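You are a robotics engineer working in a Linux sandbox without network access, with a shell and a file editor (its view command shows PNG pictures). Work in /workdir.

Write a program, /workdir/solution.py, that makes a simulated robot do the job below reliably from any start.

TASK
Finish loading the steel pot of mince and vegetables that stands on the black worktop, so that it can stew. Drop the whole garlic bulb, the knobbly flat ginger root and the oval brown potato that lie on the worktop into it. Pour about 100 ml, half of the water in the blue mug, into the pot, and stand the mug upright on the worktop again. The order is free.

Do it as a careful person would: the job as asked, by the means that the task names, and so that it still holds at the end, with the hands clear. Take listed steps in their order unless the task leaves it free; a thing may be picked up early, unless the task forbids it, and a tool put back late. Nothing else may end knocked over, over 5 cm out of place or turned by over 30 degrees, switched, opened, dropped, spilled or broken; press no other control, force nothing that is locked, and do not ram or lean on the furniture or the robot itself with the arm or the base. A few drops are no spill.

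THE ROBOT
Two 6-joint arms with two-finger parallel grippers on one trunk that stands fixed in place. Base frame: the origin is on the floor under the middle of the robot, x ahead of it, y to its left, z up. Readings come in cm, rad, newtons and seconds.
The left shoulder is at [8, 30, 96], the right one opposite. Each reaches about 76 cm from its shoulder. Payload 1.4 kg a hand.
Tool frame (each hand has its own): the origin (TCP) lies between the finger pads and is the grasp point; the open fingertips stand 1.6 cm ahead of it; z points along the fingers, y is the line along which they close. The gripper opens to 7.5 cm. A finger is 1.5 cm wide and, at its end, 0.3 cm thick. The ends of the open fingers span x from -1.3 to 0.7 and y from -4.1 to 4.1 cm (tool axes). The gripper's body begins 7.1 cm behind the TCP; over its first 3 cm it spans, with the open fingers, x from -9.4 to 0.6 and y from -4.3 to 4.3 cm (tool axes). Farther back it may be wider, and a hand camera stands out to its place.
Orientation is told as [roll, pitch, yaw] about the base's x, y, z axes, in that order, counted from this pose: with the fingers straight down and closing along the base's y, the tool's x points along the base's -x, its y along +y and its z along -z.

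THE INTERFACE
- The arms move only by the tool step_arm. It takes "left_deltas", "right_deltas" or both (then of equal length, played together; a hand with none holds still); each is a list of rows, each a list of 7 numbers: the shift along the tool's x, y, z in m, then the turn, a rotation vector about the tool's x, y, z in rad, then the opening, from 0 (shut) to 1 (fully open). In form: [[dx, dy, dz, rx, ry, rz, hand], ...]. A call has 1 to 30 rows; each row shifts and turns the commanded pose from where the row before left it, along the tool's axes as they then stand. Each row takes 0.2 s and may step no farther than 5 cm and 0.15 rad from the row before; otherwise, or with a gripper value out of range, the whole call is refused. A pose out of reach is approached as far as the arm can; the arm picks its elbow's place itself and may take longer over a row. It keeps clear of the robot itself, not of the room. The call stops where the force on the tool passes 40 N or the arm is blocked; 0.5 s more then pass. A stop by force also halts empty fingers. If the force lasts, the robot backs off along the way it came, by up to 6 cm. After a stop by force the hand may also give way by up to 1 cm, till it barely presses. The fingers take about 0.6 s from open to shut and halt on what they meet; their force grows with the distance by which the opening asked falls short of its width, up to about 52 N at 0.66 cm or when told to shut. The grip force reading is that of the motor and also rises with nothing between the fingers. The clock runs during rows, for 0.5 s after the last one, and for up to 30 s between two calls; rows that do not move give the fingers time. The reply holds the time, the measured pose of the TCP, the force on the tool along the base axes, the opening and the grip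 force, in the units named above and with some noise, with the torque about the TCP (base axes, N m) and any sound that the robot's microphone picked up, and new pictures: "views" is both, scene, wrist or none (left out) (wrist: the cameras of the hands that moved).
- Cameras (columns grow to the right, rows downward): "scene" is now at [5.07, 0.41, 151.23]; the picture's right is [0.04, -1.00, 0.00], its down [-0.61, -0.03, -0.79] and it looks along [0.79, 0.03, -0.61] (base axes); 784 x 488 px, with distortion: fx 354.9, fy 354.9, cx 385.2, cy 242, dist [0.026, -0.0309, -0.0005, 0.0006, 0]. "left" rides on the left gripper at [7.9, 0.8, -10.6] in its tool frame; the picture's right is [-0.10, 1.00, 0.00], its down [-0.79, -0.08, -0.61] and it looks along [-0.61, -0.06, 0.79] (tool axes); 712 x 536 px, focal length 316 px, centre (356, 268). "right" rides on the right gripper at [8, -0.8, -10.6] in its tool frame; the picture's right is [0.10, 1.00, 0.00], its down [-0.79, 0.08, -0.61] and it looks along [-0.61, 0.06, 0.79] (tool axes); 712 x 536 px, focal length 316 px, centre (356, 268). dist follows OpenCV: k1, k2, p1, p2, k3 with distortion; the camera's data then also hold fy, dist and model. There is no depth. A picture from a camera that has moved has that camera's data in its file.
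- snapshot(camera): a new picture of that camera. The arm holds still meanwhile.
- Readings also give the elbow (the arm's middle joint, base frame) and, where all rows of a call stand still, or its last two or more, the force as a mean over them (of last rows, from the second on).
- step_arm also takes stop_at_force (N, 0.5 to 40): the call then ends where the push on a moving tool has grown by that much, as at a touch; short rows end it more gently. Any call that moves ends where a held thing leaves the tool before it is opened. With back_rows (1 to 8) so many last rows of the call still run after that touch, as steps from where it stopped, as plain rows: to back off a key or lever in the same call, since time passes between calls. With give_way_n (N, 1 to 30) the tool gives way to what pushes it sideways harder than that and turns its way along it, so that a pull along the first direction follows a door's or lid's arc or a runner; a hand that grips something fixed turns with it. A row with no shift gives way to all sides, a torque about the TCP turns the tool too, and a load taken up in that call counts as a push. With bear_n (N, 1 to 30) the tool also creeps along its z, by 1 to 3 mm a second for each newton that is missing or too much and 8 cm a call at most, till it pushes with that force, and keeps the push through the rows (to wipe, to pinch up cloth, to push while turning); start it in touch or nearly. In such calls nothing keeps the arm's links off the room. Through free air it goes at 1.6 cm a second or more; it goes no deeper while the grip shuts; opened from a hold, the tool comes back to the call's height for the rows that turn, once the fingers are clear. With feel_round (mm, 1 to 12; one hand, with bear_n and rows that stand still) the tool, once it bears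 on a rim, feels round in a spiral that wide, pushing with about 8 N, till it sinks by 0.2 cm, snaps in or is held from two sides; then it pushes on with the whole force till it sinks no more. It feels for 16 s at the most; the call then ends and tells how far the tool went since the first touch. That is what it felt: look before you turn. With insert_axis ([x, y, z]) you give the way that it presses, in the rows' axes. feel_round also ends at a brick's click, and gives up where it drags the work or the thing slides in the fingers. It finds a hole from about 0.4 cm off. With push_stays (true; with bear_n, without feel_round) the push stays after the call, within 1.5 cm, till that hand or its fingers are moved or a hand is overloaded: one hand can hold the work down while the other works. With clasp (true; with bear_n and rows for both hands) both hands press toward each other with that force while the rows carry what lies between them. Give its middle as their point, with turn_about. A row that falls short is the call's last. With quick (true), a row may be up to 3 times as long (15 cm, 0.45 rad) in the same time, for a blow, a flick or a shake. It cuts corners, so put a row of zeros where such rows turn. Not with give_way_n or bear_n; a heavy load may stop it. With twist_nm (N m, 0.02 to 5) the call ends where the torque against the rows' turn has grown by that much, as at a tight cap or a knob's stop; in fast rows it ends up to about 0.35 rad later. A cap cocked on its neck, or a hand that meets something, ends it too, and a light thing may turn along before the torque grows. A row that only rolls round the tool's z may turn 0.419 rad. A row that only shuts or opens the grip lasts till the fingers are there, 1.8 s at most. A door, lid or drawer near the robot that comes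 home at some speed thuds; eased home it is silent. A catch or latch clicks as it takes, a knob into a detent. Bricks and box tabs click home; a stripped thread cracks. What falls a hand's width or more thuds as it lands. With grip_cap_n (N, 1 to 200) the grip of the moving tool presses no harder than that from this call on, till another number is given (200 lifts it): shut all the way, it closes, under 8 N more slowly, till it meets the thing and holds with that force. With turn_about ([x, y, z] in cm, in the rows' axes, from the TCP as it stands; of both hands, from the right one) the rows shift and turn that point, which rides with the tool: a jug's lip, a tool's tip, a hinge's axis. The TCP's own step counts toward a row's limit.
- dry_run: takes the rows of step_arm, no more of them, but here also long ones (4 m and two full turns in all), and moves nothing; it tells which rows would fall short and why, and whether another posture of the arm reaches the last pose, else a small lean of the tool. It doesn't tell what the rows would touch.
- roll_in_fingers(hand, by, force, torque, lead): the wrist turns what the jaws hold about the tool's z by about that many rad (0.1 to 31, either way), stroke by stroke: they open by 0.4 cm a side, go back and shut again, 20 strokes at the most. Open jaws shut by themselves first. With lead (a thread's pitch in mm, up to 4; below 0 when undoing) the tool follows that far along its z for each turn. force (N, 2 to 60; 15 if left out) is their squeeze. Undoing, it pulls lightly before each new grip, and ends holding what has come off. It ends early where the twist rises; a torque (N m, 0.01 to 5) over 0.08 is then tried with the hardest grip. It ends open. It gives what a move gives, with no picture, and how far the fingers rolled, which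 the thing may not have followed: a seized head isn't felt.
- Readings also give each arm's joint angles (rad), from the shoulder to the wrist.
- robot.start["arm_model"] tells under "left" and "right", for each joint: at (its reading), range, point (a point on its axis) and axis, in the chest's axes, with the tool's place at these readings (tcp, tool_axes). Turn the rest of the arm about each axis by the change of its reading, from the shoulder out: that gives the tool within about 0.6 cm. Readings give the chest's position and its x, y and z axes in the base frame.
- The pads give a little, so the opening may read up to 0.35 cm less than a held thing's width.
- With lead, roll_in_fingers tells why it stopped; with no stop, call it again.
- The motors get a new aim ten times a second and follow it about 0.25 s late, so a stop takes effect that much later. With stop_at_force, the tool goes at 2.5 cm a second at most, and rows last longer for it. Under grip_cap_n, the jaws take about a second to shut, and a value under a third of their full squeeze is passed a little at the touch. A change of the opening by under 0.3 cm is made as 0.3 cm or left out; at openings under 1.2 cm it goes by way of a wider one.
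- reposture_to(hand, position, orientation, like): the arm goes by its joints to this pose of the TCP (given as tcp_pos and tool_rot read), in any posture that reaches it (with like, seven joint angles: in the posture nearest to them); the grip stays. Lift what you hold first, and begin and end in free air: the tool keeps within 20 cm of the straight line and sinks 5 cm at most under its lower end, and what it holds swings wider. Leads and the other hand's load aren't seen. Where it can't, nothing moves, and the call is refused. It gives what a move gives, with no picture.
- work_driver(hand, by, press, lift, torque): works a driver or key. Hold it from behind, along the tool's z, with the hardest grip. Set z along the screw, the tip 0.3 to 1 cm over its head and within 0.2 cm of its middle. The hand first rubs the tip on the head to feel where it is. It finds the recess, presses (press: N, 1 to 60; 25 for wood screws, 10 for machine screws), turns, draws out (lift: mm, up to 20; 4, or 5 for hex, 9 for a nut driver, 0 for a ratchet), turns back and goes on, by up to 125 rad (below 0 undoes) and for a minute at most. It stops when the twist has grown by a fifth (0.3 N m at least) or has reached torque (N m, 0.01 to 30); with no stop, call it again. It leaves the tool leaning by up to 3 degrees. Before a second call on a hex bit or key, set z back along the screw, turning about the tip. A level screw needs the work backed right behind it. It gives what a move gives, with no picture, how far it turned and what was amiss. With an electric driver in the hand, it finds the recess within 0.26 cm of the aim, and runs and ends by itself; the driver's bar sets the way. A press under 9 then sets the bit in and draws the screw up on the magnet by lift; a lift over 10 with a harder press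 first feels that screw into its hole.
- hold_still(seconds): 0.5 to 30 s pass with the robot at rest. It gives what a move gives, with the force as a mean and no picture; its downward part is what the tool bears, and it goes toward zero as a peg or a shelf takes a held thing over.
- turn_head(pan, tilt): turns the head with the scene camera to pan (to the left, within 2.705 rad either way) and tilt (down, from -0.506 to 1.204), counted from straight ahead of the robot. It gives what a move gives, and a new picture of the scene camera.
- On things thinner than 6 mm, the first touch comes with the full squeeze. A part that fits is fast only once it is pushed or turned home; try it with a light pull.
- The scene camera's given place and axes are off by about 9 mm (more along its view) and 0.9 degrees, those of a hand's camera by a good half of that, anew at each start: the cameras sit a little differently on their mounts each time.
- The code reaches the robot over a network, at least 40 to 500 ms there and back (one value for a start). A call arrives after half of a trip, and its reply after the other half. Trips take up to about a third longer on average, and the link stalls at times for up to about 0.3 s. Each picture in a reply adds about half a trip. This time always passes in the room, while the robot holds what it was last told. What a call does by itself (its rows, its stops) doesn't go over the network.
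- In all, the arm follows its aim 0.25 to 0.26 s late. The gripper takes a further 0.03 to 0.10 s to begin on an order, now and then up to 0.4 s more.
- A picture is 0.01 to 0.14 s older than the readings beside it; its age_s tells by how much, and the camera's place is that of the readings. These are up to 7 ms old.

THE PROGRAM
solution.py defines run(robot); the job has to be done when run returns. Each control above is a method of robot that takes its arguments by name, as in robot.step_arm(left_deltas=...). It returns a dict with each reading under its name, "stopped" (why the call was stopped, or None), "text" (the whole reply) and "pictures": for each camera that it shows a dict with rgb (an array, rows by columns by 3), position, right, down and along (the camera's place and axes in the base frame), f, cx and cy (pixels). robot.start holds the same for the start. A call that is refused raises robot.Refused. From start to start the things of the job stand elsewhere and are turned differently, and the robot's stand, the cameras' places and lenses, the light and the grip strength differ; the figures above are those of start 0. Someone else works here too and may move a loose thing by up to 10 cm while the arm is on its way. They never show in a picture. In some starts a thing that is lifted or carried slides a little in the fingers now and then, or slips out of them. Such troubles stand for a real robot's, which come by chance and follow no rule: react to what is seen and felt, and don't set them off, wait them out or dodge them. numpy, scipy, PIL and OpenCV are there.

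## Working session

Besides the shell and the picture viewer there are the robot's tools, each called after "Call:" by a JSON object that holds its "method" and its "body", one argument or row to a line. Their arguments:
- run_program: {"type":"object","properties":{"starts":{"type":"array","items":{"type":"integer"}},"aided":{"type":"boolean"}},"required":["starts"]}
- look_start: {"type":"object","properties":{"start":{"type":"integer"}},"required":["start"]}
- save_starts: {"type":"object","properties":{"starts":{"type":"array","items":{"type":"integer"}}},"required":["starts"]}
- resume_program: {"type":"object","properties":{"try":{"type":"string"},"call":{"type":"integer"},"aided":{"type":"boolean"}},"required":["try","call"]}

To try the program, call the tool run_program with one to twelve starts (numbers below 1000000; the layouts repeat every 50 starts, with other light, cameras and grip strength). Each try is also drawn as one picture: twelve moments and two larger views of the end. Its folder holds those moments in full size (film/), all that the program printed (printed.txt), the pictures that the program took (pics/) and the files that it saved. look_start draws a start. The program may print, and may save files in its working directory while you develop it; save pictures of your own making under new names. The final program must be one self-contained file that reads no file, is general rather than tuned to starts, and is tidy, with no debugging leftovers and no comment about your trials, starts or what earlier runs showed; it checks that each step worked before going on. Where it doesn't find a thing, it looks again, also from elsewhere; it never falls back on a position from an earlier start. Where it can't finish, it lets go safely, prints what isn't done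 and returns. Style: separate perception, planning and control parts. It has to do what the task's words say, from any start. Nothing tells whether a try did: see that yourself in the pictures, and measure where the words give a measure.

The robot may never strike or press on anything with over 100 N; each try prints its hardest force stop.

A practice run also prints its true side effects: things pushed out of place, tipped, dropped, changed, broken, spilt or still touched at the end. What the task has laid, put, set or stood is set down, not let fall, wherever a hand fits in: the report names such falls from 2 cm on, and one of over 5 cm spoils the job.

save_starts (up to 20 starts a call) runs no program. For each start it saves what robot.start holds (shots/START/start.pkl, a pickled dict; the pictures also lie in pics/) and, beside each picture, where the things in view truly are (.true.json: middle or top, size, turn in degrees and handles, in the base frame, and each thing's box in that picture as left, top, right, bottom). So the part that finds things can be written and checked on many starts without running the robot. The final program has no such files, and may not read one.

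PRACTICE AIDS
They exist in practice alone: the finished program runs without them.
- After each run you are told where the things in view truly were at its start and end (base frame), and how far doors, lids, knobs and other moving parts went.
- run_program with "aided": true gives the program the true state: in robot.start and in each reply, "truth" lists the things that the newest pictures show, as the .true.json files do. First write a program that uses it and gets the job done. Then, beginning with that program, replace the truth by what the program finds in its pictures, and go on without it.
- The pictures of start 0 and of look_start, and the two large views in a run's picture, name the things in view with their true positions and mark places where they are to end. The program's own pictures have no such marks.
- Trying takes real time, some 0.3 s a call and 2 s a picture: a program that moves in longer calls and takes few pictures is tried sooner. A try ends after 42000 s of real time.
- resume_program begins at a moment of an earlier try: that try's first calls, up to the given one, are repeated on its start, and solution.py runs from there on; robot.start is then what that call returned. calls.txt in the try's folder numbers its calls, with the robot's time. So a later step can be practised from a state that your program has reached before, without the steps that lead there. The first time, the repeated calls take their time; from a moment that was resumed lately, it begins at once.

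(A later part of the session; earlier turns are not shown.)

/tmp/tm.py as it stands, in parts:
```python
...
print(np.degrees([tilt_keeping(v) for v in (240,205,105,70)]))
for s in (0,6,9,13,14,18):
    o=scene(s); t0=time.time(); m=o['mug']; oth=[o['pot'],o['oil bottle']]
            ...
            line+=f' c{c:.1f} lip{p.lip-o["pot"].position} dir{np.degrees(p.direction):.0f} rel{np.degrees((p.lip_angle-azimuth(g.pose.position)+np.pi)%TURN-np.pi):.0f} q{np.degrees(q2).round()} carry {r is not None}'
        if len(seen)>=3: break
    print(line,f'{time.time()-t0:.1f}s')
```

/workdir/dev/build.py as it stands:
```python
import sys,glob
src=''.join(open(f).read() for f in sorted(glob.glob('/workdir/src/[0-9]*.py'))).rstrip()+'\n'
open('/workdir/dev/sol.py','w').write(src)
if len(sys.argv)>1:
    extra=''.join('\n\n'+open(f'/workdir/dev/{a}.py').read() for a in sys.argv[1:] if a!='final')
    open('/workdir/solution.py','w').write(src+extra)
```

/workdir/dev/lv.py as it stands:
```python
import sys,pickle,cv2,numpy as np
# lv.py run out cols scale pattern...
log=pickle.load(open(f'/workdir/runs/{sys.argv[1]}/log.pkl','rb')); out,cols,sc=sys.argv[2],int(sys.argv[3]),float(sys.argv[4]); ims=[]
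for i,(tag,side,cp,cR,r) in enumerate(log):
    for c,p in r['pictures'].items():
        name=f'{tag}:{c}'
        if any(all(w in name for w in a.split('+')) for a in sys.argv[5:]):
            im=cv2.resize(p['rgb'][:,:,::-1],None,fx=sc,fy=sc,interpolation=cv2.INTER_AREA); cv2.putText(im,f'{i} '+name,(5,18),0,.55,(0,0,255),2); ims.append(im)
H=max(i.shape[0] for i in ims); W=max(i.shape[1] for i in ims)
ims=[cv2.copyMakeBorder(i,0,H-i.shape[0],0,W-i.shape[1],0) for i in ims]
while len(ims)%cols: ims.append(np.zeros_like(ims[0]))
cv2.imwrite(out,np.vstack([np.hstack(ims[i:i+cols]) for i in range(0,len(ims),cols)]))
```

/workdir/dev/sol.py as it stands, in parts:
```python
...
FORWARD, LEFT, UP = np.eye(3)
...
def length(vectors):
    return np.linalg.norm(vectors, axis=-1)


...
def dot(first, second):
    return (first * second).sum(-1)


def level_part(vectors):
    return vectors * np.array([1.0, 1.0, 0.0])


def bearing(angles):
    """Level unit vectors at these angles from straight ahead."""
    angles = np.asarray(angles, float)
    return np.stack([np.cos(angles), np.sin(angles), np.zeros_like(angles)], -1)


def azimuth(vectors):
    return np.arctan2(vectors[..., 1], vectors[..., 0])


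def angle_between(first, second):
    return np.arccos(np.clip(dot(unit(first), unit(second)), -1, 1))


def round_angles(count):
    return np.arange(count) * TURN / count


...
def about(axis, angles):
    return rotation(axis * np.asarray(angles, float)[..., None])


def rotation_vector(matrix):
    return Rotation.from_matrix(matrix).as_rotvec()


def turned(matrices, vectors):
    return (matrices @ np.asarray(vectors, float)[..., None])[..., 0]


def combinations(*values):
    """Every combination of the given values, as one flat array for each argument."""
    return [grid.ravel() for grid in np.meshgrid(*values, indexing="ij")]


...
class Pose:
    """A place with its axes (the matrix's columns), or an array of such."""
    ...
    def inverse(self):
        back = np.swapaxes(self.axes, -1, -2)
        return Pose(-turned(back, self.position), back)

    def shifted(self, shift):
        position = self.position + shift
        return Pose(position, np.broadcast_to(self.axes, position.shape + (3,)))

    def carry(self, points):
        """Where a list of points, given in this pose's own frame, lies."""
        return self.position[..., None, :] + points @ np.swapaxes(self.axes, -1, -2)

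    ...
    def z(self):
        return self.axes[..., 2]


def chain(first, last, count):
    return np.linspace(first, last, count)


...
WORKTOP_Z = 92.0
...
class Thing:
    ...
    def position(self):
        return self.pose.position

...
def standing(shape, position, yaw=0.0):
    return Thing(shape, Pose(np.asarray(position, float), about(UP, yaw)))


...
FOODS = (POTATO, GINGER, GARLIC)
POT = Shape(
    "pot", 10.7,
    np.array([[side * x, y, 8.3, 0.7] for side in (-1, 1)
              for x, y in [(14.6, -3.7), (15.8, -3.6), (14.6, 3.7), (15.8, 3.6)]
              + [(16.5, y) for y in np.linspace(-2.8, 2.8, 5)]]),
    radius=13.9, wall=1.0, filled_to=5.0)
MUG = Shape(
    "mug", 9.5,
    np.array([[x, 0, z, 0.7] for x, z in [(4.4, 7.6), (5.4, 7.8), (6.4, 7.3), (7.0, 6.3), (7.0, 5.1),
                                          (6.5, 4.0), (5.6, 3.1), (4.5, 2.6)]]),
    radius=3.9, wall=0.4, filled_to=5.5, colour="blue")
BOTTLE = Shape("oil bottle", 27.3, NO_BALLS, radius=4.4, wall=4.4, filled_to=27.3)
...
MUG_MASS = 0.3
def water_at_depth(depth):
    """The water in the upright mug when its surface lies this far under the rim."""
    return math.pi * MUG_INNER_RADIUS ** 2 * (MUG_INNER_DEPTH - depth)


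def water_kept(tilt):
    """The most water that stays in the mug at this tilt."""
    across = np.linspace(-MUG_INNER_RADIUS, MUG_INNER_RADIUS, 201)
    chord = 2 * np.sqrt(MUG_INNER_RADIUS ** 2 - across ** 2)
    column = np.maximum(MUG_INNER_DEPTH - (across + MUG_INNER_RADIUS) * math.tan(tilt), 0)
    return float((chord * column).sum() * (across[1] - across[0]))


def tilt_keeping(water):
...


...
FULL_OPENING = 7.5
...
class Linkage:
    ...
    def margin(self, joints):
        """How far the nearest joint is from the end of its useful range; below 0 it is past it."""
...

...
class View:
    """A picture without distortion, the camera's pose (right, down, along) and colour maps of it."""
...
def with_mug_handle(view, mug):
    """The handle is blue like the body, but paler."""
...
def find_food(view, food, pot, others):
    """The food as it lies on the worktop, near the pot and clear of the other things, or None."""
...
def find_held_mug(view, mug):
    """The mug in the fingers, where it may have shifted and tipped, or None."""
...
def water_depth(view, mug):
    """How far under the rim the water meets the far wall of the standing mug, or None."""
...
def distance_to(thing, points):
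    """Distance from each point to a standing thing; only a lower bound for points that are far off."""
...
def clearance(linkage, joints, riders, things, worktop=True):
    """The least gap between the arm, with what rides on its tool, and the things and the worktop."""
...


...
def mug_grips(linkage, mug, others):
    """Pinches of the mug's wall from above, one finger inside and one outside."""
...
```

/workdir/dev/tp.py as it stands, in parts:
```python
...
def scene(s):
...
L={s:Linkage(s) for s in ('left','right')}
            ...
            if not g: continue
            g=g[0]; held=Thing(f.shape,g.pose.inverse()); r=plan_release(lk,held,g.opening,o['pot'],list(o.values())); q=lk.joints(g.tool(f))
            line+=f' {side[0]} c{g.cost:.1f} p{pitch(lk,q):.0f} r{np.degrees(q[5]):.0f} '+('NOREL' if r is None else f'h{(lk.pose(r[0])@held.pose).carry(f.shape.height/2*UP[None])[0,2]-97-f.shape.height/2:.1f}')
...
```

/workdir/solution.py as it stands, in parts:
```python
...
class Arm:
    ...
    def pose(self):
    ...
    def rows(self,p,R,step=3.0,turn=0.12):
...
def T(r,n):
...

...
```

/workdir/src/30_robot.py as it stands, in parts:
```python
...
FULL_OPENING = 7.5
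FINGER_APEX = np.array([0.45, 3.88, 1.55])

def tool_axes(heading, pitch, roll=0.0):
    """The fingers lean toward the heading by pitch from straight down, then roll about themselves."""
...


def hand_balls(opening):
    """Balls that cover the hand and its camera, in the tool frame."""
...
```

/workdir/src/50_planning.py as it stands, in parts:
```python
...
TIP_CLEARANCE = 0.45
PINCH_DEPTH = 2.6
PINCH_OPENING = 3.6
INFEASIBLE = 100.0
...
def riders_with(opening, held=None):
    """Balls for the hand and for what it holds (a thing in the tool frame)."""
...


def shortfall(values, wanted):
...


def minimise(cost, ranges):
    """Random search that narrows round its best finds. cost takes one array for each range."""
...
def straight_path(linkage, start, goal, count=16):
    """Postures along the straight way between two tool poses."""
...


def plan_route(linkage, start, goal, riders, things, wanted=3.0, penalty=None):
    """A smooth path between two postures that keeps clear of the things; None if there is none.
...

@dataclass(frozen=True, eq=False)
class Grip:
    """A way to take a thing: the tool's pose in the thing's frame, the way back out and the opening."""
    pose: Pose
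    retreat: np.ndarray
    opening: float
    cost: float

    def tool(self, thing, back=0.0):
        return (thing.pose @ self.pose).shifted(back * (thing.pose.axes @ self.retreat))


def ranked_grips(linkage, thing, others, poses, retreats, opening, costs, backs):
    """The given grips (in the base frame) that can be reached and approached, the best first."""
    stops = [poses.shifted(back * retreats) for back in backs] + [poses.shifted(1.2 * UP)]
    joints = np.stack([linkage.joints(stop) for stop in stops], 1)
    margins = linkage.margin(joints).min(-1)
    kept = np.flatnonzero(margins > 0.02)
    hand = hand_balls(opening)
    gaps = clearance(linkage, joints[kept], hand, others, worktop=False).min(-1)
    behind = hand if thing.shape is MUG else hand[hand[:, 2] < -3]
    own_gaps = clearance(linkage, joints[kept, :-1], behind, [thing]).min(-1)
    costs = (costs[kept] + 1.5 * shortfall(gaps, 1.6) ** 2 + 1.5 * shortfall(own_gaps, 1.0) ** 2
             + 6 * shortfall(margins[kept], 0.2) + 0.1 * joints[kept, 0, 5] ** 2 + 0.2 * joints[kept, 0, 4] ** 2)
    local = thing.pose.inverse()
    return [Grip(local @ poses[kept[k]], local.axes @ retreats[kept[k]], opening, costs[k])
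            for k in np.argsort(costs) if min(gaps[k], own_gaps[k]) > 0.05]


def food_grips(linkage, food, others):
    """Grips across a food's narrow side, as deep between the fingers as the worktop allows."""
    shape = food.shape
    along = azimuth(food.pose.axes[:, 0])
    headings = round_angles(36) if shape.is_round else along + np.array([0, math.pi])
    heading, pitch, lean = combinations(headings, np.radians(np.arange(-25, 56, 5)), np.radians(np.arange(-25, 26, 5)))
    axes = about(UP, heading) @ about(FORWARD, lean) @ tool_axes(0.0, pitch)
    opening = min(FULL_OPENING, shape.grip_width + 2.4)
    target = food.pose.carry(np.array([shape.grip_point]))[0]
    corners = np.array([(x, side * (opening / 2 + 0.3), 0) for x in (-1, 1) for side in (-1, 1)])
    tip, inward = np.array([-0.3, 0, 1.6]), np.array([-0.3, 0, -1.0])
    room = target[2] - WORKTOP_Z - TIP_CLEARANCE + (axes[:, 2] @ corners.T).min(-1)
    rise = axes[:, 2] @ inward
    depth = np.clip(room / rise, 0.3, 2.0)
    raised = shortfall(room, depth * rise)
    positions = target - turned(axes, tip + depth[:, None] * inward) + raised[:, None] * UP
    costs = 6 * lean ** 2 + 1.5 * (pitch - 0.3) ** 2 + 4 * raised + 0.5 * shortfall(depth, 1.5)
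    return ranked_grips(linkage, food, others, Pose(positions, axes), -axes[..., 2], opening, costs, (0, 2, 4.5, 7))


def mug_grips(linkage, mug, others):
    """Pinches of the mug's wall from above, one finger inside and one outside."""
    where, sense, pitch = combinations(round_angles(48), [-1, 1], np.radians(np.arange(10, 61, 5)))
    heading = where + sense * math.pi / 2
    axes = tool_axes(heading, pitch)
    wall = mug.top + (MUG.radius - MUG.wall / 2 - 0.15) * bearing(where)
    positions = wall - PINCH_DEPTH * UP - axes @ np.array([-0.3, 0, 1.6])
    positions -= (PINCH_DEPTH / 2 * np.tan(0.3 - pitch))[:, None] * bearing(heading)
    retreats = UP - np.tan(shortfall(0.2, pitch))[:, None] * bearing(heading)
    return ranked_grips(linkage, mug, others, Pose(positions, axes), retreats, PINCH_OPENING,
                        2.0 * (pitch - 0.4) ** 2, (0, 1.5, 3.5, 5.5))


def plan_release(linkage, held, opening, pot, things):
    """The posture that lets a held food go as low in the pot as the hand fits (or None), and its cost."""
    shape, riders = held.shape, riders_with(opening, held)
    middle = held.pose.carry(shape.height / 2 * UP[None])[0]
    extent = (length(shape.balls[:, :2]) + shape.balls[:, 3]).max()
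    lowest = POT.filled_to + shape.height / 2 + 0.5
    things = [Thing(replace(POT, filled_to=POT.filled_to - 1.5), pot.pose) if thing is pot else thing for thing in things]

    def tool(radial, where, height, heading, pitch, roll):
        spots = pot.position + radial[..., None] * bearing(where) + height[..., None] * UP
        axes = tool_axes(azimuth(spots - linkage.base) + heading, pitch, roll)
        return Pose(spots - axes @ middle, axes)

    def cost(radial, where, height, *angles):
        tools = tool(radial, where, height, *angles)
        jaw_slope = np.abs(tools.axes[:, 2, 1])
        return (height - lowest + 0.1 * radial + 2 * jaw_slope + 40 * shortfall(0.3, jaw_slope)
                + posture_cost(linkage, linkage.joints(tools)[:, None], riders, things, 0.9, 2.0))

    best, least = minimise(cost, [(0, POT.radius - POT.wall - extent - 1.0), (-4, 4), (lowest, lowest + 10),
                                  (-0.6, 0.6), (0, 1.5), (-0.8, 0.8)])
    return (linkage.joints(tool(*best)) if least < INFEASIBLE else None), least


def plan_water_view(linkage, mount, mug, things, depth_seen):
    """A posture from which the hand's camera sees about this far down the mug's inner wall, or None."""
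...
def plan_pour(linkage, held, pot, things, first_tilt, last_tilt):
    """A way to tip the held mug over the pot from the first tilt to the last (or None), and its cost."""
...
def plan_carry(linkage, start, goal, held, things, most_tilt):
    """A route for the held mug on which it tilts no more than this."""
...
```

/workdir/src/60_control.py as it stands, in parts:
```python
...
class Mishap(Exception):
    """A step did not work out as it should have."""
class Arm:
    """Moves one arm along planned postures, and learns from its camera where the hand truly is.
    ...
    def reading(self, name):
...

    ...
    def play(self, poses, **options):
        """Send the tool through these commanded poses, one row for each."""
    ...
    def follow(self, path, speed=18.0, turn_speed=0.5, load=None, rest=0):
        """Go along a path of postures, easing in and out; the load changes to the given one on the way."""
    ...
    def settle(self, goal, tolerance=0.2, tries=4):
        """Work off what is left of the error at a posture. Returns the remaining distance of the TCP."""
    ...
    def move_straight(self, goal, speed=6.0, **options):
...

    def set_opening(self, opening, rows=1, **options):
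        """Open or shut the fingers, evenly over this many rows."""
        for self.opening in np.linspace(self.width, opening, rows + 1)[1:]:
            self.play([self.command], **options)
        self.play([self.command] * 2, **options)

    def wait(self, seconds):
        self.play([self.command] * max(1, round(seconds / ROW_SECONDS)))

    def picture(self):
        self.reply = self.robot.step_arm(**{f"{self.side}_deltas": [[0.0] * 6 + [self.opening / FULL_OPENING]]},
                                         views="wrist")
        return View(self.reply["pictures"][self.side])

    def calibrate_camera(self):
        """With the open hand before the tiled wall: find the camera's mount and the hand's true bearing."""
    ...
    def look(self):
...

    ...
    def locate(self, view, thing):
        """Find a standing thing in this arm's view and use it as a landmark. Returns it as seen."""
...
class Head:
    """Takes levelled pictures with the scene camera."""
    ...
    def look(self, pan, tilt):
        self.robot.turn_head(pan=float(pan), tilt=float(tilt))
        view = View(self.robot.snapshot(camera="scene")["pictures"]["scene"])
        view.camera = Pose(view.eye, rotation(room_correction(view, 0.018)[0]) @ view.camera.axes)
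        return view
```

```bash
cd /workdir && cat > /tmp/tg.py <<'E'
import sys,time; sys.path.insert(0,'/workdir/dev')
from tp import *
m=standing(MUG,[50,-30,92],np.pi/2)
for pit in (10,20,30,40,45,50,55,60):
  line=f'p{pit}'
  for depth in (2.6,2.0,1.6):
    best=(-9,)
    for op in (2.4,3.0,3.6):
      for sh in np.arange(-1,3,.2):
        for off in (-.6,-.3,0,.3):
          A=tool_axes(0.,np.radians(pit)); pos=m.top+(3.55+off)*-LEFT-depth*UP-A@[-.3,0,1.6]+sh*FORWARD; H=hand_balls(op)
          g=(distance_to(m,Pose(pos,A).carry(H[:,:3]))-H[:,3]).min()
          best=max(best,(round(g,2),op,round(sh,1),off))
    line+=f' | d{depth} '+' '.join(f'{float(b):.2f}' for b in best)
  print(line)
E
python3 /tmp/tg.py; python3 dev/lv.py 003_start13 view/s.png 3 0.7 in:right grip:right tilt:right
```

```text
p10 | d2.6 1.03 3.60 -0.80 -0.30 | d2.0 1.15 3.60 -0.40 -0.30 | d1.6 1.15 3.60 -0.40 0.00
p20 | d2.6 1.14 3.60 -0.00 -0.30 | d2.0 1.15 3.60 0.20 -0.30 | d1.6 1.27 3.60 -0.00 0.00
p30 | d2.6 1.01 3.60 0.60 -0.30 | d2.0 1.19 3.60 0.60 0.00 | d1.6 1.25 3.60 0.40 0.00
p40 | d2.6 0.87 3.60 1.40 -0.30 | d2.0 1.15 3.60 1.00 -0.30 | d1.6 1.15 3.60 1.20 -0.30
p45 | d2.6 0.81 3.60 1.80 -0.60 | d2.0 1.00 3.60 1.40 -0.30 | d1.6 1.15 3.60 1.20 -0.30
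p50 | d2.6 0.74 3.60 2.00 -0.60 | d2.0 0.85 3.60 1.80 -0.60 | d1.6 1.01 3.60 1.60 -0.30
p55 | d2.6 0.39 3.60 2.40 -0.60 | d2.0 0.74 3.60 2.00 -0.60 | d1.6 0.85 3.60 2.00 -0.60
p60 | d2.6 -0.08 3.60 2.80 -0.30 | d2.0 0.45 3.60 2.40 -0.60 | d1.6 0.73 3.60 2.20 -0.60
```

View /workdir/view/s.png

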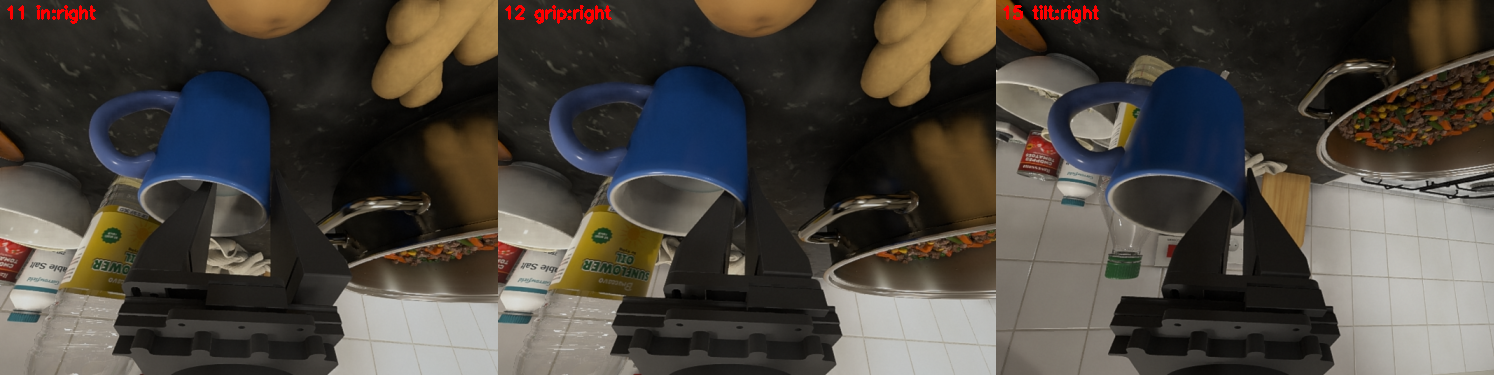

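```bash
cd /workdir && cat > /tmp/tg.py <<'E'
import sys,time; sys.path.insert(0,'/workdir/dev')
from tp import *
import sol
def rg(linkage, thing, others, poses, retreats, opening, costs, backs):
    stops = [poses.shifted(back * retreats) for back in backs] + [poses.shifted(1.2 * UP)]
    joints = np.stack([linkage.joints(stop) for stop in stops], 1); M=linkage.margin(joints); hand=hand_balls(opening)
    p=np.degrees(np.arccos(-poses.z[:,2])).round()
    for P in (45,50,55,60):
        ks=np.flatnonzero(p==P); ks=ks[np.argsort(-M[ks].min(-1))[:2]]
        for k in ks: print('  ',P,poses.position[k]-thing.position,(M[k]*100).round(),[round(float(clearance(linkage,joints[k],hand,[t],False).min()),1) for t in others+[thing]])
sol.ranked_grips=rg
for s in (0,14,18):
    o=scene(s); print(s,o['mug'].position,length(level_part(o['mug'].position-L['right'].base))); mug_grips(L['right'],o['mug'],[o['pot'],o['oil bottle']])
E
python3 /tmp/tg.py
```

```text
0 [ 65.1 -14.6  92. ] 61.069505760902956
   45 [-0.7 -3.6  7.8] [20. 22. 22. 21. 10.] [9.9, 6.7, -0.4]
   45 [-2.3  2.7  7.8] [20. 22. 22. 20. 10.] [1.8, 9.9, 0.0]
   50 [-0.6 -3.6  7.7] [47. 50. 52. 53. 40.] [9.8, 7.5, -0.5]
   50 [-2.3  2.8  7.7] [47. 50. 52. 53. 40.] [1.8, 10.2, -0.3]
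   55 [-0.5 -3.6  7.6] [66. 70. 74. 77. 61.] [9.7, 7.8, -0.5]
   55 [-2.2  2.8  7.6] [66. 70. 74. 77. 61.] [1.8, 10.6, -0.5]
   60 [-0.3 -3.6  7.4] [81. 87. 93. 97. 77.] [9.7, 7.6, -0.5]
   60 [-2.1  2.9  7.4] [81. 86. 92. 97. 77.] [1.8, 10.9, -0.5]
14 [ 65.7 -24.9  92. ] 59.9666835738189
   45 [-1.1 -3.4  7.8] [34. 35. 35. 34. 26.] [16.4, 8.1, 0.0]
   45 [-2.   3.   7.8] [34. 34. 34. 32. 26.] [11.5, 8.4, 0.0]
   50 [-1.  -3.4  7.7] [56. 59. 61. 62. 51.] [16.3, 8.9, -0.3]
   50 [-1.9  3.1  7.7] [56. 58. 60. 60. 50.] [11.7, 9.0, -0.3]
   55 [-0.9 -3.5  7.6] [74. 78. 81. 84. 69.] [16.3, 9.1, -0.5]
   55 [-1.4  3.3  7.6] [74. 78. 82. 84. 69.] [11.6, 9.6, -0.5]
   60 [-0.8 -3.5  7.4] [ 88.  94.  99. 103.  84.] [16.2, 9.0, -0.5]
   60 [-1.2  3.3  7.4] [ 88.  93.  99. 103.  84.] [11.7, 9.5, -0.5]
18 [ 65.1 -18.2  92. ] 60.29340481807727
   45 [-2.   3.   7.8] [30. 31. 31. 30. 21.] [13.9, 8.9, 0.0]
   45 [-0.7 -3.6  7.8] [30. 31. 31. 30. 21.] [19.6, 8.8, 0.0]
   50 [-1.9  3.1  7.7] [53. 56. 59. 60. 48.] [14.1, 9.6, -0.3]
   50 [-0.6 -3.6  7.7] [53. 56. 59. 60. 48.] [19.6, 9.5, -0.3]
   55 [-1.8  3.1  7.6] [71. 75. 80. 82. 67.] [14.3, 10.2, -0.5]
   55 [-0.5 -3.6  7.6] [71. 75. 80. 82. 67.] [19.6, 9.8, -0.5]
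   60 [-1.7  3.2  7.4] [ 86.  92.  97. 102.  82.] [14.4, 10.1, -0.5]
   60 [-0.3 -3.6  7.4] [ 86.  92.  97. 102.  82.] [19.6, 9.7, -0.5]
```

```bash
cd /workdir && python3 - <<'E'
p='src/50_planning.py'; s=open(p).read()
a=s.index('def mug_grips'); b=s.index('def plan_release')
s=s[:a]+'''def mug_grips(linkage, mug, others):
    """Pinches of the mug's wall from above, one finger inside and one outside.

    The fingers are wedges, so the part of them below the rim is centred on the place that is pinched.
    """
    where, sense, pitch, depth = combinations(round_angles(48), [-1, 1], np.radians(np.arange(10, 61, 5)), [2.6, 2.1])
    heading = where + sense * math.pi / 2
    axes = tool_axes(heading, pitch)
    ahead = 0.25 + depth / 2 * (np.tan(pitch) - np.tan(FINGER_WEDGE - pitch))
    tips = mug.top + PINCH_RADIUS * bearing(where) + ahead[:, None] * bearing(heading) - depth[:, None] * UP
    retreats = UP - np.tan(shortfall(0.2, pitch))[:, None] * bearing(heading)
    return ranked_grips(linkage, mug, others, Pose(tips - axes @ FINGERTIP, axes), retreats, PINCH_OPENING,
                        2.0 * (pitch - 0.4) ** 2 + (2.6 - depth), (0, 1.5, 3.5, 5.5))


'''+s[b:]
s=s.replace("PINCH_DEPTH = 2.6\n","PINCH_RADIUS = 3.35\n")
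s=s.replace("    tip, inward = np.array([-0.3, 0, 1.6]), np.array([-0.3, 0, -1.0])\n","    inward = np.array([-0.3, 0, -1.0])\n").replace("turned(axes, tip + depth","turned(axes, FINGERTIP + depth")
open(p,'w').write(s)
p='src/30_robot.py'; s=open(p).read()
s=s.replace("FINGER_APEX =","FINGERTIP = np.array([-0.3, 0.0, 1.6])\nFINGER_WEDGE = 0.82\nFINGER_APEX =")
open(p,'w').write(s)
E
python3 dev/build.py; sed -i 's/(0,6,9,13,14,18)/(0,6,13,14,18)/; s/len(seen)>=3/len(seen)>=4/' /tmp/tm.py; python3 /tmp/tm.py
```

```text
[37.2 45.6 62.5 69.1]
 0 grips 62 (p56 r-68)
    p50 c0.6 c5.5 lip[-3.5 -1.4 22.2] dir219 rel81 q[35. 51. 35.  6. 16. 11.] carry True
    p55 c1.2 c3.7 lip[-1.3 -1.5 20. ] dir213 rel-89 q[ 34.  55.  38.  -6. -13.  -9.] carry True
    p60 c2.0 c3.0 lip[-0.7 -1.  20.4] dir202 rel-105 q[ 33.  56.  38. -14.  -9.   3.] carry True 1.2s
 6 grips 402 (p35 r-0)
    p30 c0.0 c4.5 lip[-4.5 -5.2 14.7] dir187 rel-112 q[ 44.  46.  39.  30. -19.  11.] carry True
    p40 c0.2 c3.7 lip[-3.5 -4.  14.7] dir175 rel-140 q[ 43.  48.  39.  24. -15.  26.] carry True
    p45 c0.4 c3.7 lip[-3.4 -3.2 15.9] dir168 rel-147 q[ 44.  48.  38.  22. -19.  26.] carry True
    p50 c0.6 c3.3 lip[-0.9 -0.5 19.6] dir222 rel-84 q[ 43.  53.  38.   1. -11.  -9.] carry True 1.5s
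13 grips 361 (p34 r1)
    p30 c0.0 c1.9 lip[ 1.5  1.3 17.9] dir224 rel78 q[41. 31. 61. 19.  5.  5.] carry True
    p40 c0.2 c2.0 lip[ 1.5  1.4 18.3] dir240 rel100 q[39. 27. 74.  1. 13. -4.] carry True
    p45 c0.4 c2.1 lip[ 1.9  0.9 18.1] dir233 rel109 q[ 41.  26.  78.  -8.  -0. -10.] carry True
    p50 c0.6 c2.3 lip[ 1.8  1.1 18.9] dir229 rel113 q[ 43.  27.  81. -16.  -5. -10.] carry True 2.3s
14 grips 105 (p53 r-67)
    p50 c0.6 c5.8 lip[-3.7 -1.2 22.1] dir216 rel83 q[33. 51. 36.  5. 14.  9.] carry True
    p45 c0.8 c4.2 lip[-4.7 -3.8 15.3] dir168 rel-143 q[30. 48. 42. 16. -7. 28.] carry True
    p55 c1.2 c3.9 lip[-2.  -0.8 19.9] dir217 rel90 q[32. 55. 38. -7. 17.  8.] carry True
    p60 c2.0 c3.1 lip[-1.  -1.1 20.6] dir227 rel103 q[ 31.  56.  39. -14.  16.  -2.] carry True 1.4s
18 grips 108 (p41 r66)
    p50 c0.6 c8.6 lip[-4.8 -5.6 14.8] dir170 rel-131 q[ 38.  56.  36.   4. -22.  18.] carry True
    p45 c1.2 c26.5 lip[-7.2 -3.9 14.9] dir265 rel121 q[ 36.  57.  32.  12.  29. -13.] carry True
    p55 c1.2 c6.1 lip[-5.3 -4.7 15.1] dir165 rel-150 q[ 37.  56.  36.   3. -16.  26.] carry True
    p60 c2.0 c5.3 lip[-5.9 -3.9 16.1] dir163 rel-157 q[ 37.  54.  38.   1. -10.  30.] carry True 1.5s
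```

```bash
cd /workdir && python3 - <<'E'
p='src/50_planning.py'; s=open(p).read()
a=s.index('@dataclass(frozen=True, eq=False)\nclass Grip'); b=s.index('def ranked_grips')
s=s[:a]+'''@dataclass(frozen=True, eq=False)
class Grip:
    """A way to take a thing: the tool's pose, the direction in which it backs off, and the opening."""
    pose: Pose
    retreat: np.ndarray
    opening: float
    cost: float

    def backed_off(self, distance):
        return self.pose.shifted(distance * self.retreat)


'''+s[b:]
s=s.replace('''    local = thing.pose.inverse()
    return [Grip(local @ poses[kept[k]], local.axes @ retreats[kept[k]], opening, costs[k])
''','''    return [Grip(poses[kept[k]], retreats[kept[k]], opening, costs[k])
''').replace("The given grips (in the base frame) that","The given grips that")
s+='''def plan_stand(linkage, held, home, pot, things):
    """The tool's pose that stands the held mug at its former place or, if need be, a little nearer."""
    def tools(nearer, turn):
        places = Pose(home.position - nearer[..., None] * FORWARD, about(UP, turn) @ home.pose.axes)
        return places @ held.pose.inverse()

    def cost(nearer, turn):
        joints = np.stack([linkage.joints(tools(nearer, turn).shifted(z * UP)) for z in (0.0, 2.0)], 1)
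        gaps = clearance(linkage, joints[:, 0], riders_with(PINCH_OPENING, held), things, worktop=False)
        return 0.3 * nearer + turn ** 2 + 30 * shortfall(linkage.margin(joints).min(-1), 0.08) + shortfall(gaps, 2.0)

    room = max(home.position[0] - (pot.position[0] - 8.0), 0.0)
    return tools(*minimise(cost, [(0, room), (-0.8, 0.8)])[0])


'''
open(p,'w').write(s)
s=open('dev/tp.py').read().replace("held=Thing(f.shape,g.pose.inverse())","held=Thing(f.shape,g.pose.inverse()@f.pose)").replace("g.tool(f)","g.pose"); open('dev/tp.py','w').write(s)
E
cat > src/70_job.py <<'E'
# ======================================================================================
# The job
# ======================================================================================

PORTION = 100.0
PORTION_TOLERANCE = 14.0
FOOD_SQUEEZE = 30.0
TILT_RESERVE = math.radians(7)
HEAD_VIEWS = [(-0.05, 0.85), (-0.45, 0.8), (0.35, 0.8), (-0.1, 0.65), (-0.1, 1.05)]
NO_LOAD = np.zeros(4)


class Job:
    def __init__(self, robot):
        self.head = Head(robot)
        self.arms = [Arm(robot, "right"), Arm(robot, "left")]
        self.things = {}
        self.in_pot = {}
        self.first_water = None
        self.poured = 0.0

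    # ---- the scene ----

    @property
    def pot(self):
        return self.things[POT.name]

    def obstacles(self, without=None):
        return [thing for name, thing in {**self.things, **self.in_pot}.items() if name != without]

    def survey(self, wanted):
        """Find everything anew with the head, from further angles while the pot or the wanted thing is missing."""
        self.things = {}
        for pan, tilt in HEAD_VIEWS:
            view = self.head.look(pan, tilt)
            for shape, find in ((POT, find_pot), (MUG, find_mug), (BOTTLE, find_bottle)):
                self.note(self.things.get(shape.name) or find(view))
            if POT.name in self.things:
                for food in FOODS:
                    if food.name not in self.things:
                        self.note(find_food(view, food, self.pot, list(self.things.values())))
                if wanted is None or wanted.name in self.things:
                    break
        if POT.name not in self.things:
            raise Mishap("the pot is not to be seen")
        self.in_pot = {name: thing for name, thing in self.in_pot.items() if name not in self.things}

    def note(self, thing):
        if thing is not None:
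            self.things[thing.shape.name] = thing

    # ---- moves ----

    @staticmethod
    def rest_posture(arm):
        sign = arm.linkage.sign
        return arm.motors.joints(Pose(np.array([27.0, 42.0 * sign, 111.0]), tool_axes(0.5 * sign, 0.6)))

    def wake(self, arm):
        """Raise the hand from where it starts, calibrate its camera against the tiles and rest it."""
        x, y, z = arm.tool.position
        raised = Pose(np.array([x - 3.0, y, max(z, 101.0)]), tool_axes(0.0, 0.2))
        arm.follow(straight_path(arm.linkage, arm.tool, raised))
        arm.follow(chain(arm.joints, self.rest_posture(arm), 12))
        for heading, pitch in ((0.0, 1.3), (0.25, 1.15), (-0.25, 1.15)):
            facing_wall = Pose(np.array([36.0, 33.0 * arm.linkage.sign, 119.0]), tool_axes(heading, pitch))
            arm.follow(chain(arm.joints, arm.linkage.joints(facing_wall), 12), rest=1)
            if arm.calibrate_camera():
                break
        arm.follow(chain(arm.joints, self.rest_posture(arm), 12))

    def travel(self, arm, goal, held=None, without=None):
        route = plan_route(arm.linkage, arm.joints, goal, riders_with(max(arm.opening, arm.width), held),
                           self.obstacles(without))
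        if route is None:
            raise Mishap(f"there is no free way for the {arm.side} arm")
        arm.follow(route, rest=1)

    def withdraw(self, arm):
        """Bring the empty hand to its rest; where it is hemmed in, first back along its fingers and up."""
        for _ in range(4):
            try:
                self.travel(arm, self.rest_posture(arm))
                return
            except Mishap:
                back = arm.linkage.joints(arm.tool.shifted(2.0 * UP - 3.0 * arm.tool.z))
                arm.follow(chain(arm.joints, np.clip(back, arm.linkage.LOWEST, arm.linkage.HIGHEST), 6), 6.0)
        arm.follow(chain(arm.joints, self.rest_posture(arm), 12), 8.0)

    def grips(self, arm, thing):
        plan = mug_grips if thing.shape is MUG else food_grips
        return plan(arm.linkage, thing, self.obstacles(thing.shape.name))

    def reach_for(self, arm, thing, grip, stops):
        """Bring the open fingers round a thing, looking and correcting at each stop on the way in."""
        arm.opening = grip.opening
        self.travel(arm, arm.linkage.joints(grip.backed_off(stops[0])))
        for back in (*stops[1:], 0.0):
            thing = arm.locate(arm.look(), thing)
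            self.note(thing)
            grips = self.grips(arm, thing)
            changes = [length(rotation_vector(other.pose.axes @ grip.pose.axes.T)) for other in grips]
            if not grips or min(changes) > 0.5:
                raise Mishap(f"the {thing.shape.name} cannot be taken as planned")
            grip = grips[np.argmin([other.cost + 15 * change for other, change in zip(grips, changes)])]
            miss = arm.settle(arm.move_straight(grip.backed_off(back)), 0.2 if back == 0 else 0.3)
        if miss > 0.8:
            arm.move_straight(grip.backed_off(stops[0]))
            raise Mishap(f"the fingers did not get round the {thing.shape.name}")
        return thing, grip

    # ---- the foods ----

    def choose_food_grip(self, food):
        choices = []
        for arm in self.arms:
            for grip in self.grips(arm, food)[:1]:
                held = Thing(food.shape, grip.pose.inverse() @ food.pose)
                _, cost = plan_release(arm.linkage, held, grip.opening, self.pot, self.obstacles(food.shape.name))
                choices.append((grip.cost + 0.3 * cost, arm, grip))
        if not choices:
            raise Mishap(f"neither hand can take the {food.shape.name}")
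        return min(choices, key=lambda choice: choice[0])[1:]

    @staticmethod
    def check_hold(arm, food):
        if arm.width < 0.55 * food.grip_width:
            raise Mishap(f"the {food.name} is not in the fingers")

    def put_in_pot(self, food):
        arm, grip = self.choose_food_grip(food)
        name = food.shape.name
        try:
            food, grip = self.reach_for(arm, food, grip, (7.0, 3.5))
            arm.shut(FOOD_SQUEEZE)
            self.check_hold(arm, food.shape)
            held = Thing(food.shape, arm.tool.inverse() @ food.pose)
            release, _ = plan_release(arm.linkage, held, grip.opening, self.pot, self.obstacles(name))
            if release is None:
                raise Mishap(f"the {name} cannot be brought into the pot")
            arm.move_straight(arm.tool.shifted(1.5 * UP + 1.0 * grip.retreat))
            self.check_hold(arm, food.shape)
            del self.things[name]
            self.travel(arm, release, held)
            arm.settle(release, 0.5, 2)
            self.check_hold(arm, food.shape)
            place = (arm.tool @ held.pose).position
            arm.open(grip.opening)
            self.in_pot[name] = standing(food.shape, level_part(place) + (WORKTOP_Z + POT.filled_to) * UP)
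        except Mishap:
            arm.open(grip.opening)
            raise
        finally:
            self.withdraw(arm)

    def load_food(self, shape):
        """One round of looking and, if need be, acting. Returns whether the food is in the pot."""
        self.survey(None if shape.name in self.in_pot else shape)
        if shape.name in self.things:
            self.put_in_pot(self.things[shape.name])
            return False
        if shape.name not in self.in_pot:
            raise Mishap(f"the {shape.name} is not to be seen")
        return True

    # ---- the water ----

    def measure_water(self, arm):
        """Look into the standing mug; this also shows where its handle is."""
        arm.opening = FULL_OPENING
        for depth_seen in (9.5, 12.0, 8.0):
            mug = self.things[MUG.name]
            posture = plan_water_view(arm.linkage, arm.mount, mug, self.obstacles(), depth_seen)
            if posture is None:
                continue
            self.travel(arm, posture)
            arm.settle(posture, 0.6, 1)
            view = arm.look()
            mug = with_mug_handle(view, arm.locate(view, mug))
            self.note(mug)
            depth = water_depth(view, mug)
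            if depth is not None:
                return water_at_depth(depth)
        raise Mishap("the water in the mug is not to be seen")

    def choose_mug_grip(self, arm, tilts):
        """Of the best pinch at each pitch and for each side of the mug, the one that also pours best."""
        mug, kinds = self.things[MUG.name], {}
        for grip in self.grips(arm, mug):
            side = dot(grip.pose.position - mug.position, grip.pose.axes[:, 1]) > 0
            kinds.setdefault((side, round(float(angle_between(grip.pose.z, -UP)) / 0.1)), grip)
        choices = []
        for grip in list(kinds.values())[:12]:
            held = Thing(MUG, grip.pose.inverse() @ mug.pose)
            pour, cost = plan_pour(arm.linkage, held, self.pot, self.obstacles(MUG.name), *tilts)
            if pour is not None:
                choices.append((grip.cost + 0.6 * cost, grip))
        if not choices:
            raise Mishap("the mug cannot be taken so that it pours into the pot")
        return min(choices, key=lambda choice: choice[0])[1]

    @staticmethod
    def see_held_mug(arm, held):
        """The mug's pose in the hand as the hand's camera shows it now."""
        view = arm.look()
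        seen = find_held_mug(view, Thing(MUG, arm.tool @ held.pose))
        if seen is None:
            raise Mishap("the mug is not in the fingers as it should be")
        return Thing(MUG, arm.tool.inverse() @ seen.pose)

    @staticmethod
    def mug_load(held, water):
        return np.r_[held.pose.carry(3.8 * UP[None])[0], MUG_MASS + water / 1000]

    def carry(self, arm, held, goal, water):
        most_tilt = max(tilt_keeping(water) - TILT_RESERVE, angle_between((arm.tool @ held.pose).z, UP)) + 0.01
        route = plan_carry(arm.linkage, arm.joints, arm.linkage.joints(goal), held, self.obstacles(MUG.name), most_tilt)
        if route is None:
            raise Mishap("there is no free way for the mug")
        arm.follow(route, 9.0, 0.2, rest=2)

    @staticmethod
    def tip(arm, pour, held, tilt, turn_speed, load=None):
        """Turn the mug about its lip to this tilt."""
        tilts = np.linspace(angle_between((arm.tool @ held.pose).z, UP), tilt, 12)
        path = arm.linkage.joints(pour.tool(held, tilts))
        path += np.linspace(1, 0, 12)[:, None] * (arm.joints - path[0])
        arm.follow(path, 4.0, turn_speed, load, rest=2)
        return path[-1]

    def pour_from_hand(self, arm, held, water, keep):
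        ready, last = tilt_keeping(water) - TILT_RESERVE, tilt_keeping(keep)
        pour, _ = plan_pour(arm.linkage, held, self.pot, self.obstacles(MUG.name), ready, last + 0.03)
        if pour is None:
            raise Mishap("the mug cannot be tipped over the pot")
        self.carry(arm, held, pour.tool(held, ready), water)
        held = self.see_held_mug(arm, held)
        arm.settle(self.tip(arm, pour, held, ready, 0.1), 0.5, 2)
        self.tip(arm, pour, held, last - 0.07, 0.07, self.mug_load(held, water_kept(last - 0.07)))
        held = self.see_held_mug(arm, held)
        arm.settle(self.tip(arm, pour, held, last, 0.05, self.mug_load(held, keep)), 0.25, 2)
        arm.wait(3.0)
        held = self.see_held_mug(arm, held)
        self.tip(arm, pour, held, ready, 0.2)
        return held

    def stand_mug(self, arm, held, home, grip, water):
        """Stand the held mug on the worktop, hand its weight over, and draw the fingers out of it."""
        others = self.obstacles(MUG.name)
        self.carry(arm, held, plan_stand(arm.linkage, held, home, self.pot, others).shifted(2.0 * UP), water)
        held = self.see_held_mug(arm, held)
        place = plan_stand(arm.linkage, held, home, self.pot, others)
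        arm.settle(arm.move_straight(place.shifted(1.0 * UP), 3.0), 0.3, 3)
        down = arm.move_straight(place, 1.5)
        arm.follow(chain(down, down, 2), load=NO_LOAD, rest=2)
        stood = arm.tool @ held.pose
        self.note(standing(MUG, level_part(stood.position) + WORKTOP_Z * UP, azimuth(stood.axes[:, 0])))
        arm.open(grip.opening, 4)
        arm.move_straight(arm.tool.shifted(5.0 * grip.retreat), 4.0)

    def pour_once(self, arm, water, keep):
        tilts = tilt_keeping(water) - TILT_RESERVE, tilt_keeping(keep) + 0.03
        home, grip = self.reach_for(arm, self.things[MUG.name], self.choose_mug_grip(arm, tilts), (5.5, 3.3))
        arm.shut()
        held = Thing(MUG, arm.tool.inverse() @ home.pose)
        try:
            if not 0.15 < arm.width < 2.0:
                raise Mishap("the mug's wall is not in the fingers")
            held = self.see_held_mug(arm, held)
        except Mishap:
            arm.open(grip.opening, 4)
            arm.move_straight(grip.backed_off(5.5), 4.0)
            raise
        try:
            lifted = (home.pose @ held.pose.inverse()).shifted(1.2 * UP + 0.8 * grip.retreat)
            arm.settle(arm.move_straight(lifted, 2.0, load=self.mug_load(held, water), rest=2), 0.4, 3)
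            held = self.see_held_mug(arm, held)
            held = self.pour_from_hand(arm, held, water, keep)
        finally:
            self.stand_mug(arm, held, home, grip, water)

    def pour_water(self):
        """One round of measuring and, if need be, pouring. Returns whether enough has been poured."""
        self.survey(MUG)
        if MUG.name not in self.things:
            raise Mishap("the mug is not to be seen standing")
        mug = self.things[MUG.name]
        arm = min(self.arms, key=lambda arm: length(mug.position - arm.linkage.base))
        try:
            water = self.measure_water(arm)
            self.first_water = self.first_water or water
            self.poured = self.first_water - water
            if self.poured > PORTION - PORTION_TOLERANCE:
                return True
            self.pour_once(arm, water, self.first_water - PORTION)
            return False
        finally:
            self.withdraw(arm)

    # ---- all of it ----

    @staticmethod
    def persist(step, rounds):
        for _ in range(rounds):
            try:
                if step():
                    return True
            except Mishap as mishap:
                print(f"Trying again: {mishap}.")
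        return False

    def do(self):
        """Returns what could not be done."""
        for arm in self.arms:
            self.wake(arm)
        undone = [f"the {food.name} is not in the pot" for food in FOODS
                  if not self.persist(lambda: self.load_food(food), 7)]
        if not self.persist(self.pour_water, 7):
            undone.append(f"only about {self.poured:.0f} ml of water are poured")
        return undone


def run(robot):
    job = Job(robot)
    undone = job.do()
    if undone:
        print("Not done: " + "; ".join(undone) + ".")
    else:
        print(f"Done: the three foods are in the pot, and about {job.poured:.0f} ml of water.")
E
python3 - <<'E'
p='/workdir/src/60_control.py'; s=open(p).read()
a=s.index('    def set_opening'); b=s.index('    def wait')
s=s[:a]+'''    def shut(self, squeeze=200.0):
        self.opening = 0.0
        self.play([self.command] * 5, grip_cap_n=squeeze)

    def open(self, opening, rows=1):
        """Open the fingers, evenly over this many rows."""
        for self.opening in np.linspace(self.width, opening, rows + 1)[1:]:
            self.play([self.command] * (1 + 2 // rows))

'''+s[b:]
s=s.replace('''        self.reply = self.robot.step_arm(**{f"{self.side}_deltas": [[0.0] * 6 + [self.opening / FULL_OPENING]]},
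                                         views="wrist")
''','''        self.reply = self.robot.snapshot(camera=self.side)
''')
open(p,'w').write(s)
E
cat > dev/rec.py <<'E'
# ---- practice harness ----
import pickle as _pk, traceback as _tb
np.set_printoptions(suppress=True,precision=2,linewidth=220)
_DBG=open('dbg.txt','w'); _CALLS=[]; _STATE={}
def P(*a): print(f'[{len(_CALLS)}|{_STATE.get("clock",0):.0f}s]',*a,file=_DBG,flush=True)
def _truth(name):
    t=_STATE.get('truth')
    if isinstance(t,dict): t=t.get('things',t)
    for x in t or []:
        if x['name']==name: return x
class _Rec:
    def __init__(s,robot): s._r=robot; s.start=robot.start; s.Refused=robot.Refused
    def __getattr__(s,n):
        def f(**k):
            r=getattr(s._r,n)(**k); _CALLS.append((n,k,r)); _STATE['clock']=r.get('clock',_STATE.get('clock',0))
            if r.get('truth'): _STATE['truth']=r['truth']
            if r.get('stopped'): P('STOPPED',r['stopped'])
            for w in ('thud','sound','heard','click','splash'):
                if w in r['text']: P('TEXT',[l for l in r['text'].split('\n') if w in l]); break
            return r
        return f
def _wrap(owner,name,after,before=None):
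    raw=owner[name] if isinstance(owner,dict) else owner.__dict__[name]; static=isinstance(raw,staticmethod); f=raw.__func__ if static else raw
    def g(*a,**k):
        b=before(*a,**k) if before else None
        r=f(*a,**k); after(r,b,*a,**k); return r
    if isinstance(owner,dict): owner[name]=g
    else: setattr(owner,name,staticmethod(g) if static else g)
_G=globals(); _d=lambda x:np.degrees(x).round(1)
_wrap(Arm,'follow',lambda r,b,a,path,*x,**k:P('  go',a.side[0],a.tool.position.round(1),'err',a.tool.position-a.linkage.pose(path[-1]).position,'dq',_d(a.joints-path[-1]),'lead',_d(a.lead),'w',a.width))
_wrap(Arm,'learn',lambda r,b,a,s,e,n:P('  learn',a.side[0],*(('rot',_d(e),'sd',_d(np.sqrt(np.diag(n)))) if not s[:,6:].any() else ('pos',e)),'off',_d(a.offsets),'base',a.linkage.base-a.motors.base))
_wrap(Arm,'shut',lambda r,b,a,*x:P('shut',a.width,a.reading('finger_force')))
_wrap(Arm,'calibrate_camera',lambda r,b,a:P('mount',r,a.mount.position))
_wrap(Job,'survey',lambda r,b,j,w:P('survey',{n[:6]:(*t.position[:2].round(1).tolist(),round(float(_d(azimuth(t.pose.axes[:,0]))))) for n,t in j.things.items()}))
_wrap(Job,'reach_for',lambda r,b,j,a,t,g,s:P('reached',t.shape.name,a.side,'q',_d(a.joints),'cost',round(r[1].cost,2),'pitch',_d(angle_between(r[1].pose.z,-UP))))
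_wrap(Job,'see_held_mug',lambda r,b,a,h:P('held: moved',(h.pose.inverse()@r.pose).carry(np.array([9.5*UP]))[0]-9.5*UP,_d(rotation_vector(h.pose.axes.T@r.pose.axes)),'tilt',_d(angle_between((a.tool@r.pose).z,UP)),'centre',(a.tool@r.pose).carry(np.array([[1.9,0,4.75]]))[0],'truth',{k:v for k,v in (_truth('mug') or {}).items() if k in('centre','tilt')}))
_wrap(_G,'water_depth',lambda r,b,v,m:P('water depth',r,None if r is None else round(water_at_depth(r))))
_wrap(Job,'pour_from_hand',lambda r,b,j,a,h,w,k:P('poured',round(w),'->',round(k),'tilt',_d(tilt_keeping(k))))
_init=Mishap.__init__
def _mi(s,*a): _init(s,*a); P('MISHAP',*a)
Mishap.__init__=_mi
_run=run
def run(robot):
    try: _run(_Rec(robot))
    except Exception: P(_tb.format_exc()); print(_tb.format_exc()[-900:])
    finally:
        if not _STATE.get('replay'): _pk.dump((robot.start,_CALLS),open('calls.pkl','wb'))
E
python3 dev/build.py rec && python3 -c "import ast;ast.parse(open('solution.py').read())"; rm -f dbg.txt
```

```text
(no output)
```

Call:
{"method": "run_program", "body": {
  "starts": [13],
  "aided": true
}}

```text
start 13: the program ran to its end; ended at 8 s after 4 calls; force stops 0; side effects: none; picture: runs/006_start13/film.png
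truly, at the start (base frame, cm): garlic bulb middle [37.1, 17.0, 94.6], turned -90.0 degrees; steel pot middle [50.1, 5.0, 97.3], turned -90.0 degrees; ginger root middle [39.1, -10.0, 93.4], turned 0.0 degrees; potato middle [37.6, -20.0, 94.6], turned 0.0 degrees; mug middle [49.2, -22.1, 96.7], turned -105.0 degrees; black worktop top [69.0, -56.0, 92.0], turned -90.0 degrees; front right burner knob middle [42.3, 33.0, 82.8], turned to 0.0 degrees (shut 0.0, open 170.0); back right burner knob middle [42.3, 40.5, 82.8], turned to 0.0 degrees (shut 0.0, open 170.0); wooden spoon middle [48.2, -43.0, 92.6], turned 0.0 degrees; jar lid middle [49.0, -60.0, 102.0], turned -90.0 degrees; garlic paste jar middle [49.0, -60.0, 97.1], turned -90.0 degrees; medium burner cap middle [59.2, 43.1, 91.9], turned -90.0 degrees; oven temperature knob middle [42.3, 61.8, 82.8], turned to 0.0 degrees (shut 0.0, open 270.0); pan support middle [71.5, 42.8, 91.8], turned -90.0 degrees
truly, at the end (base frame, cm): garlic bulb middle [37.1, 17.0, 94.6], turned -90.0 degrees; steel pot middle [50.1, 5.0, 97.3], turned -90.0 degrees; ginger root middle [39.1, -10.0, 93.4], turned 0.0 degrees; potato middle [37.6, -20.0, 94.6], turned 0.0 degrees; mug middle [49.2, -22.1, 96.7], turned -105.0 degrees; black worktop top [69.0, -56.0, 92.0], turned -90.0 degrees; front right burner knob middle [42.3, 33.0, 82.8], turned to 0.0 degrees (shut 0.0, open 170.0); back right burner knob middle [42.3, 40.5, 82.8], turned to 0.0 degrees (shut 0.0, open 170.0); lid middle [64.6, -28.0, 118.7], turned -120.0 degrees; wooden spoon middle [48.2, -43.0, 92.6], turned 0.0 degrees; medium burner cap middle [59.2, 43.1, 91.9], turned -90.0 degrees; sunflower oil bottle middle [64.6, -28.0, 105.6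], turned -120.0 degrees; garlic paste jar middle [49.0, -60.0, 97.1], turned -90.0 degrees; oven temperature knob middle [42.3, 61.8, 82.8], turned to 0.0 degrees (shut 0.0, open 270.0); onion bowl middle [67.6, -40.5, 95.7], turned -90.0 degrees; pan support middle [71.5, 42.8, 91.8], turned -90.0 degrees
truly, parts that move: front right burner knob turns from 0 (shut) to 170 (open) degrees: 0 at the start, 0 to 0 on the way, 0 at the end; back right burner knob turns from 0 (shut) to 170 (open) degrees: 0 at the start, 0 to 0 on the way, 0 at the end; oven temperature knob turns from 0 (shut) to 270 (open) degrees: 0 at the start, 0 to 0 on the way, 0 at the end
e 1637, in run
    try: _run(_Rec(robot))
         ~~~~^^^^^^^^^^^^^
  File "solution.py", line 1587, in run
    undone = job.do()
  File "solution.py", line 1577, in do
    self.wake(arm)
    ~~~~~~~~~^^^^^
  File "solution.py", line 1330, in wake
    if arm.calibrate_camera():
       ~~~~~~~~~~~~~~~~~~~~^^
  File "solution.py", line 1619, in g
    r=f(*a,**k); after(r,b,*a,**k); return r
  File "solution.py", line 1204, in calibrate_camera
    mount = camera_mount(view, self.read_pose)
                               ^^^^^^^^^^^^^^
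  File "solution.py", line 1110, in read_pose
    axes = Rotation.from_euler("xyz", self.reading("tool_rot")).as_matrix() @ FINGERS_DOWN
                                      ~~~~~~~~~~~~^^^^^^^^^^^^
  File "solution.py", line 1106, in reading
    return self.reply[f"{self.side}_{name}"]
           ~~~~~~~~~~^^^^^^^^^^^^^^^^^^^^^^^
KeyError: 'right_tool_rot'
```

```bash
cd /workdir && python3 - <<'E'
p='/workdir/src/60_control.py'; s=open(p).read()
s=s.replace('''        self.reply = self.robot.snapshot(camera=self.side)
''','''        self.play([self.command], views="wrist")
''')
s=s.replace('''        self.robot.turn_head(pan=float(pan), tilt=float(tilt))
        view = View(self.robot.snapshot(camera="scene")["pictures"]["scene"])
''','''        view = View(self.robot.turn_head(pan=pan, tilt=tilt)["pictures"]["scene"])
''')
open(p,'w').write(s)
E
python3 dev/build.py rec; wc -l src/*
```

```text
   16 src/00_head.py
  102 src/10_geometry.py
  124 src/20_things.py
  105 src/30_robot.py
  442 src/40_perception.py
  283 src/50_planning.py
  189 src/60_control.py
  329 src/70_job.py
 1590 total
```

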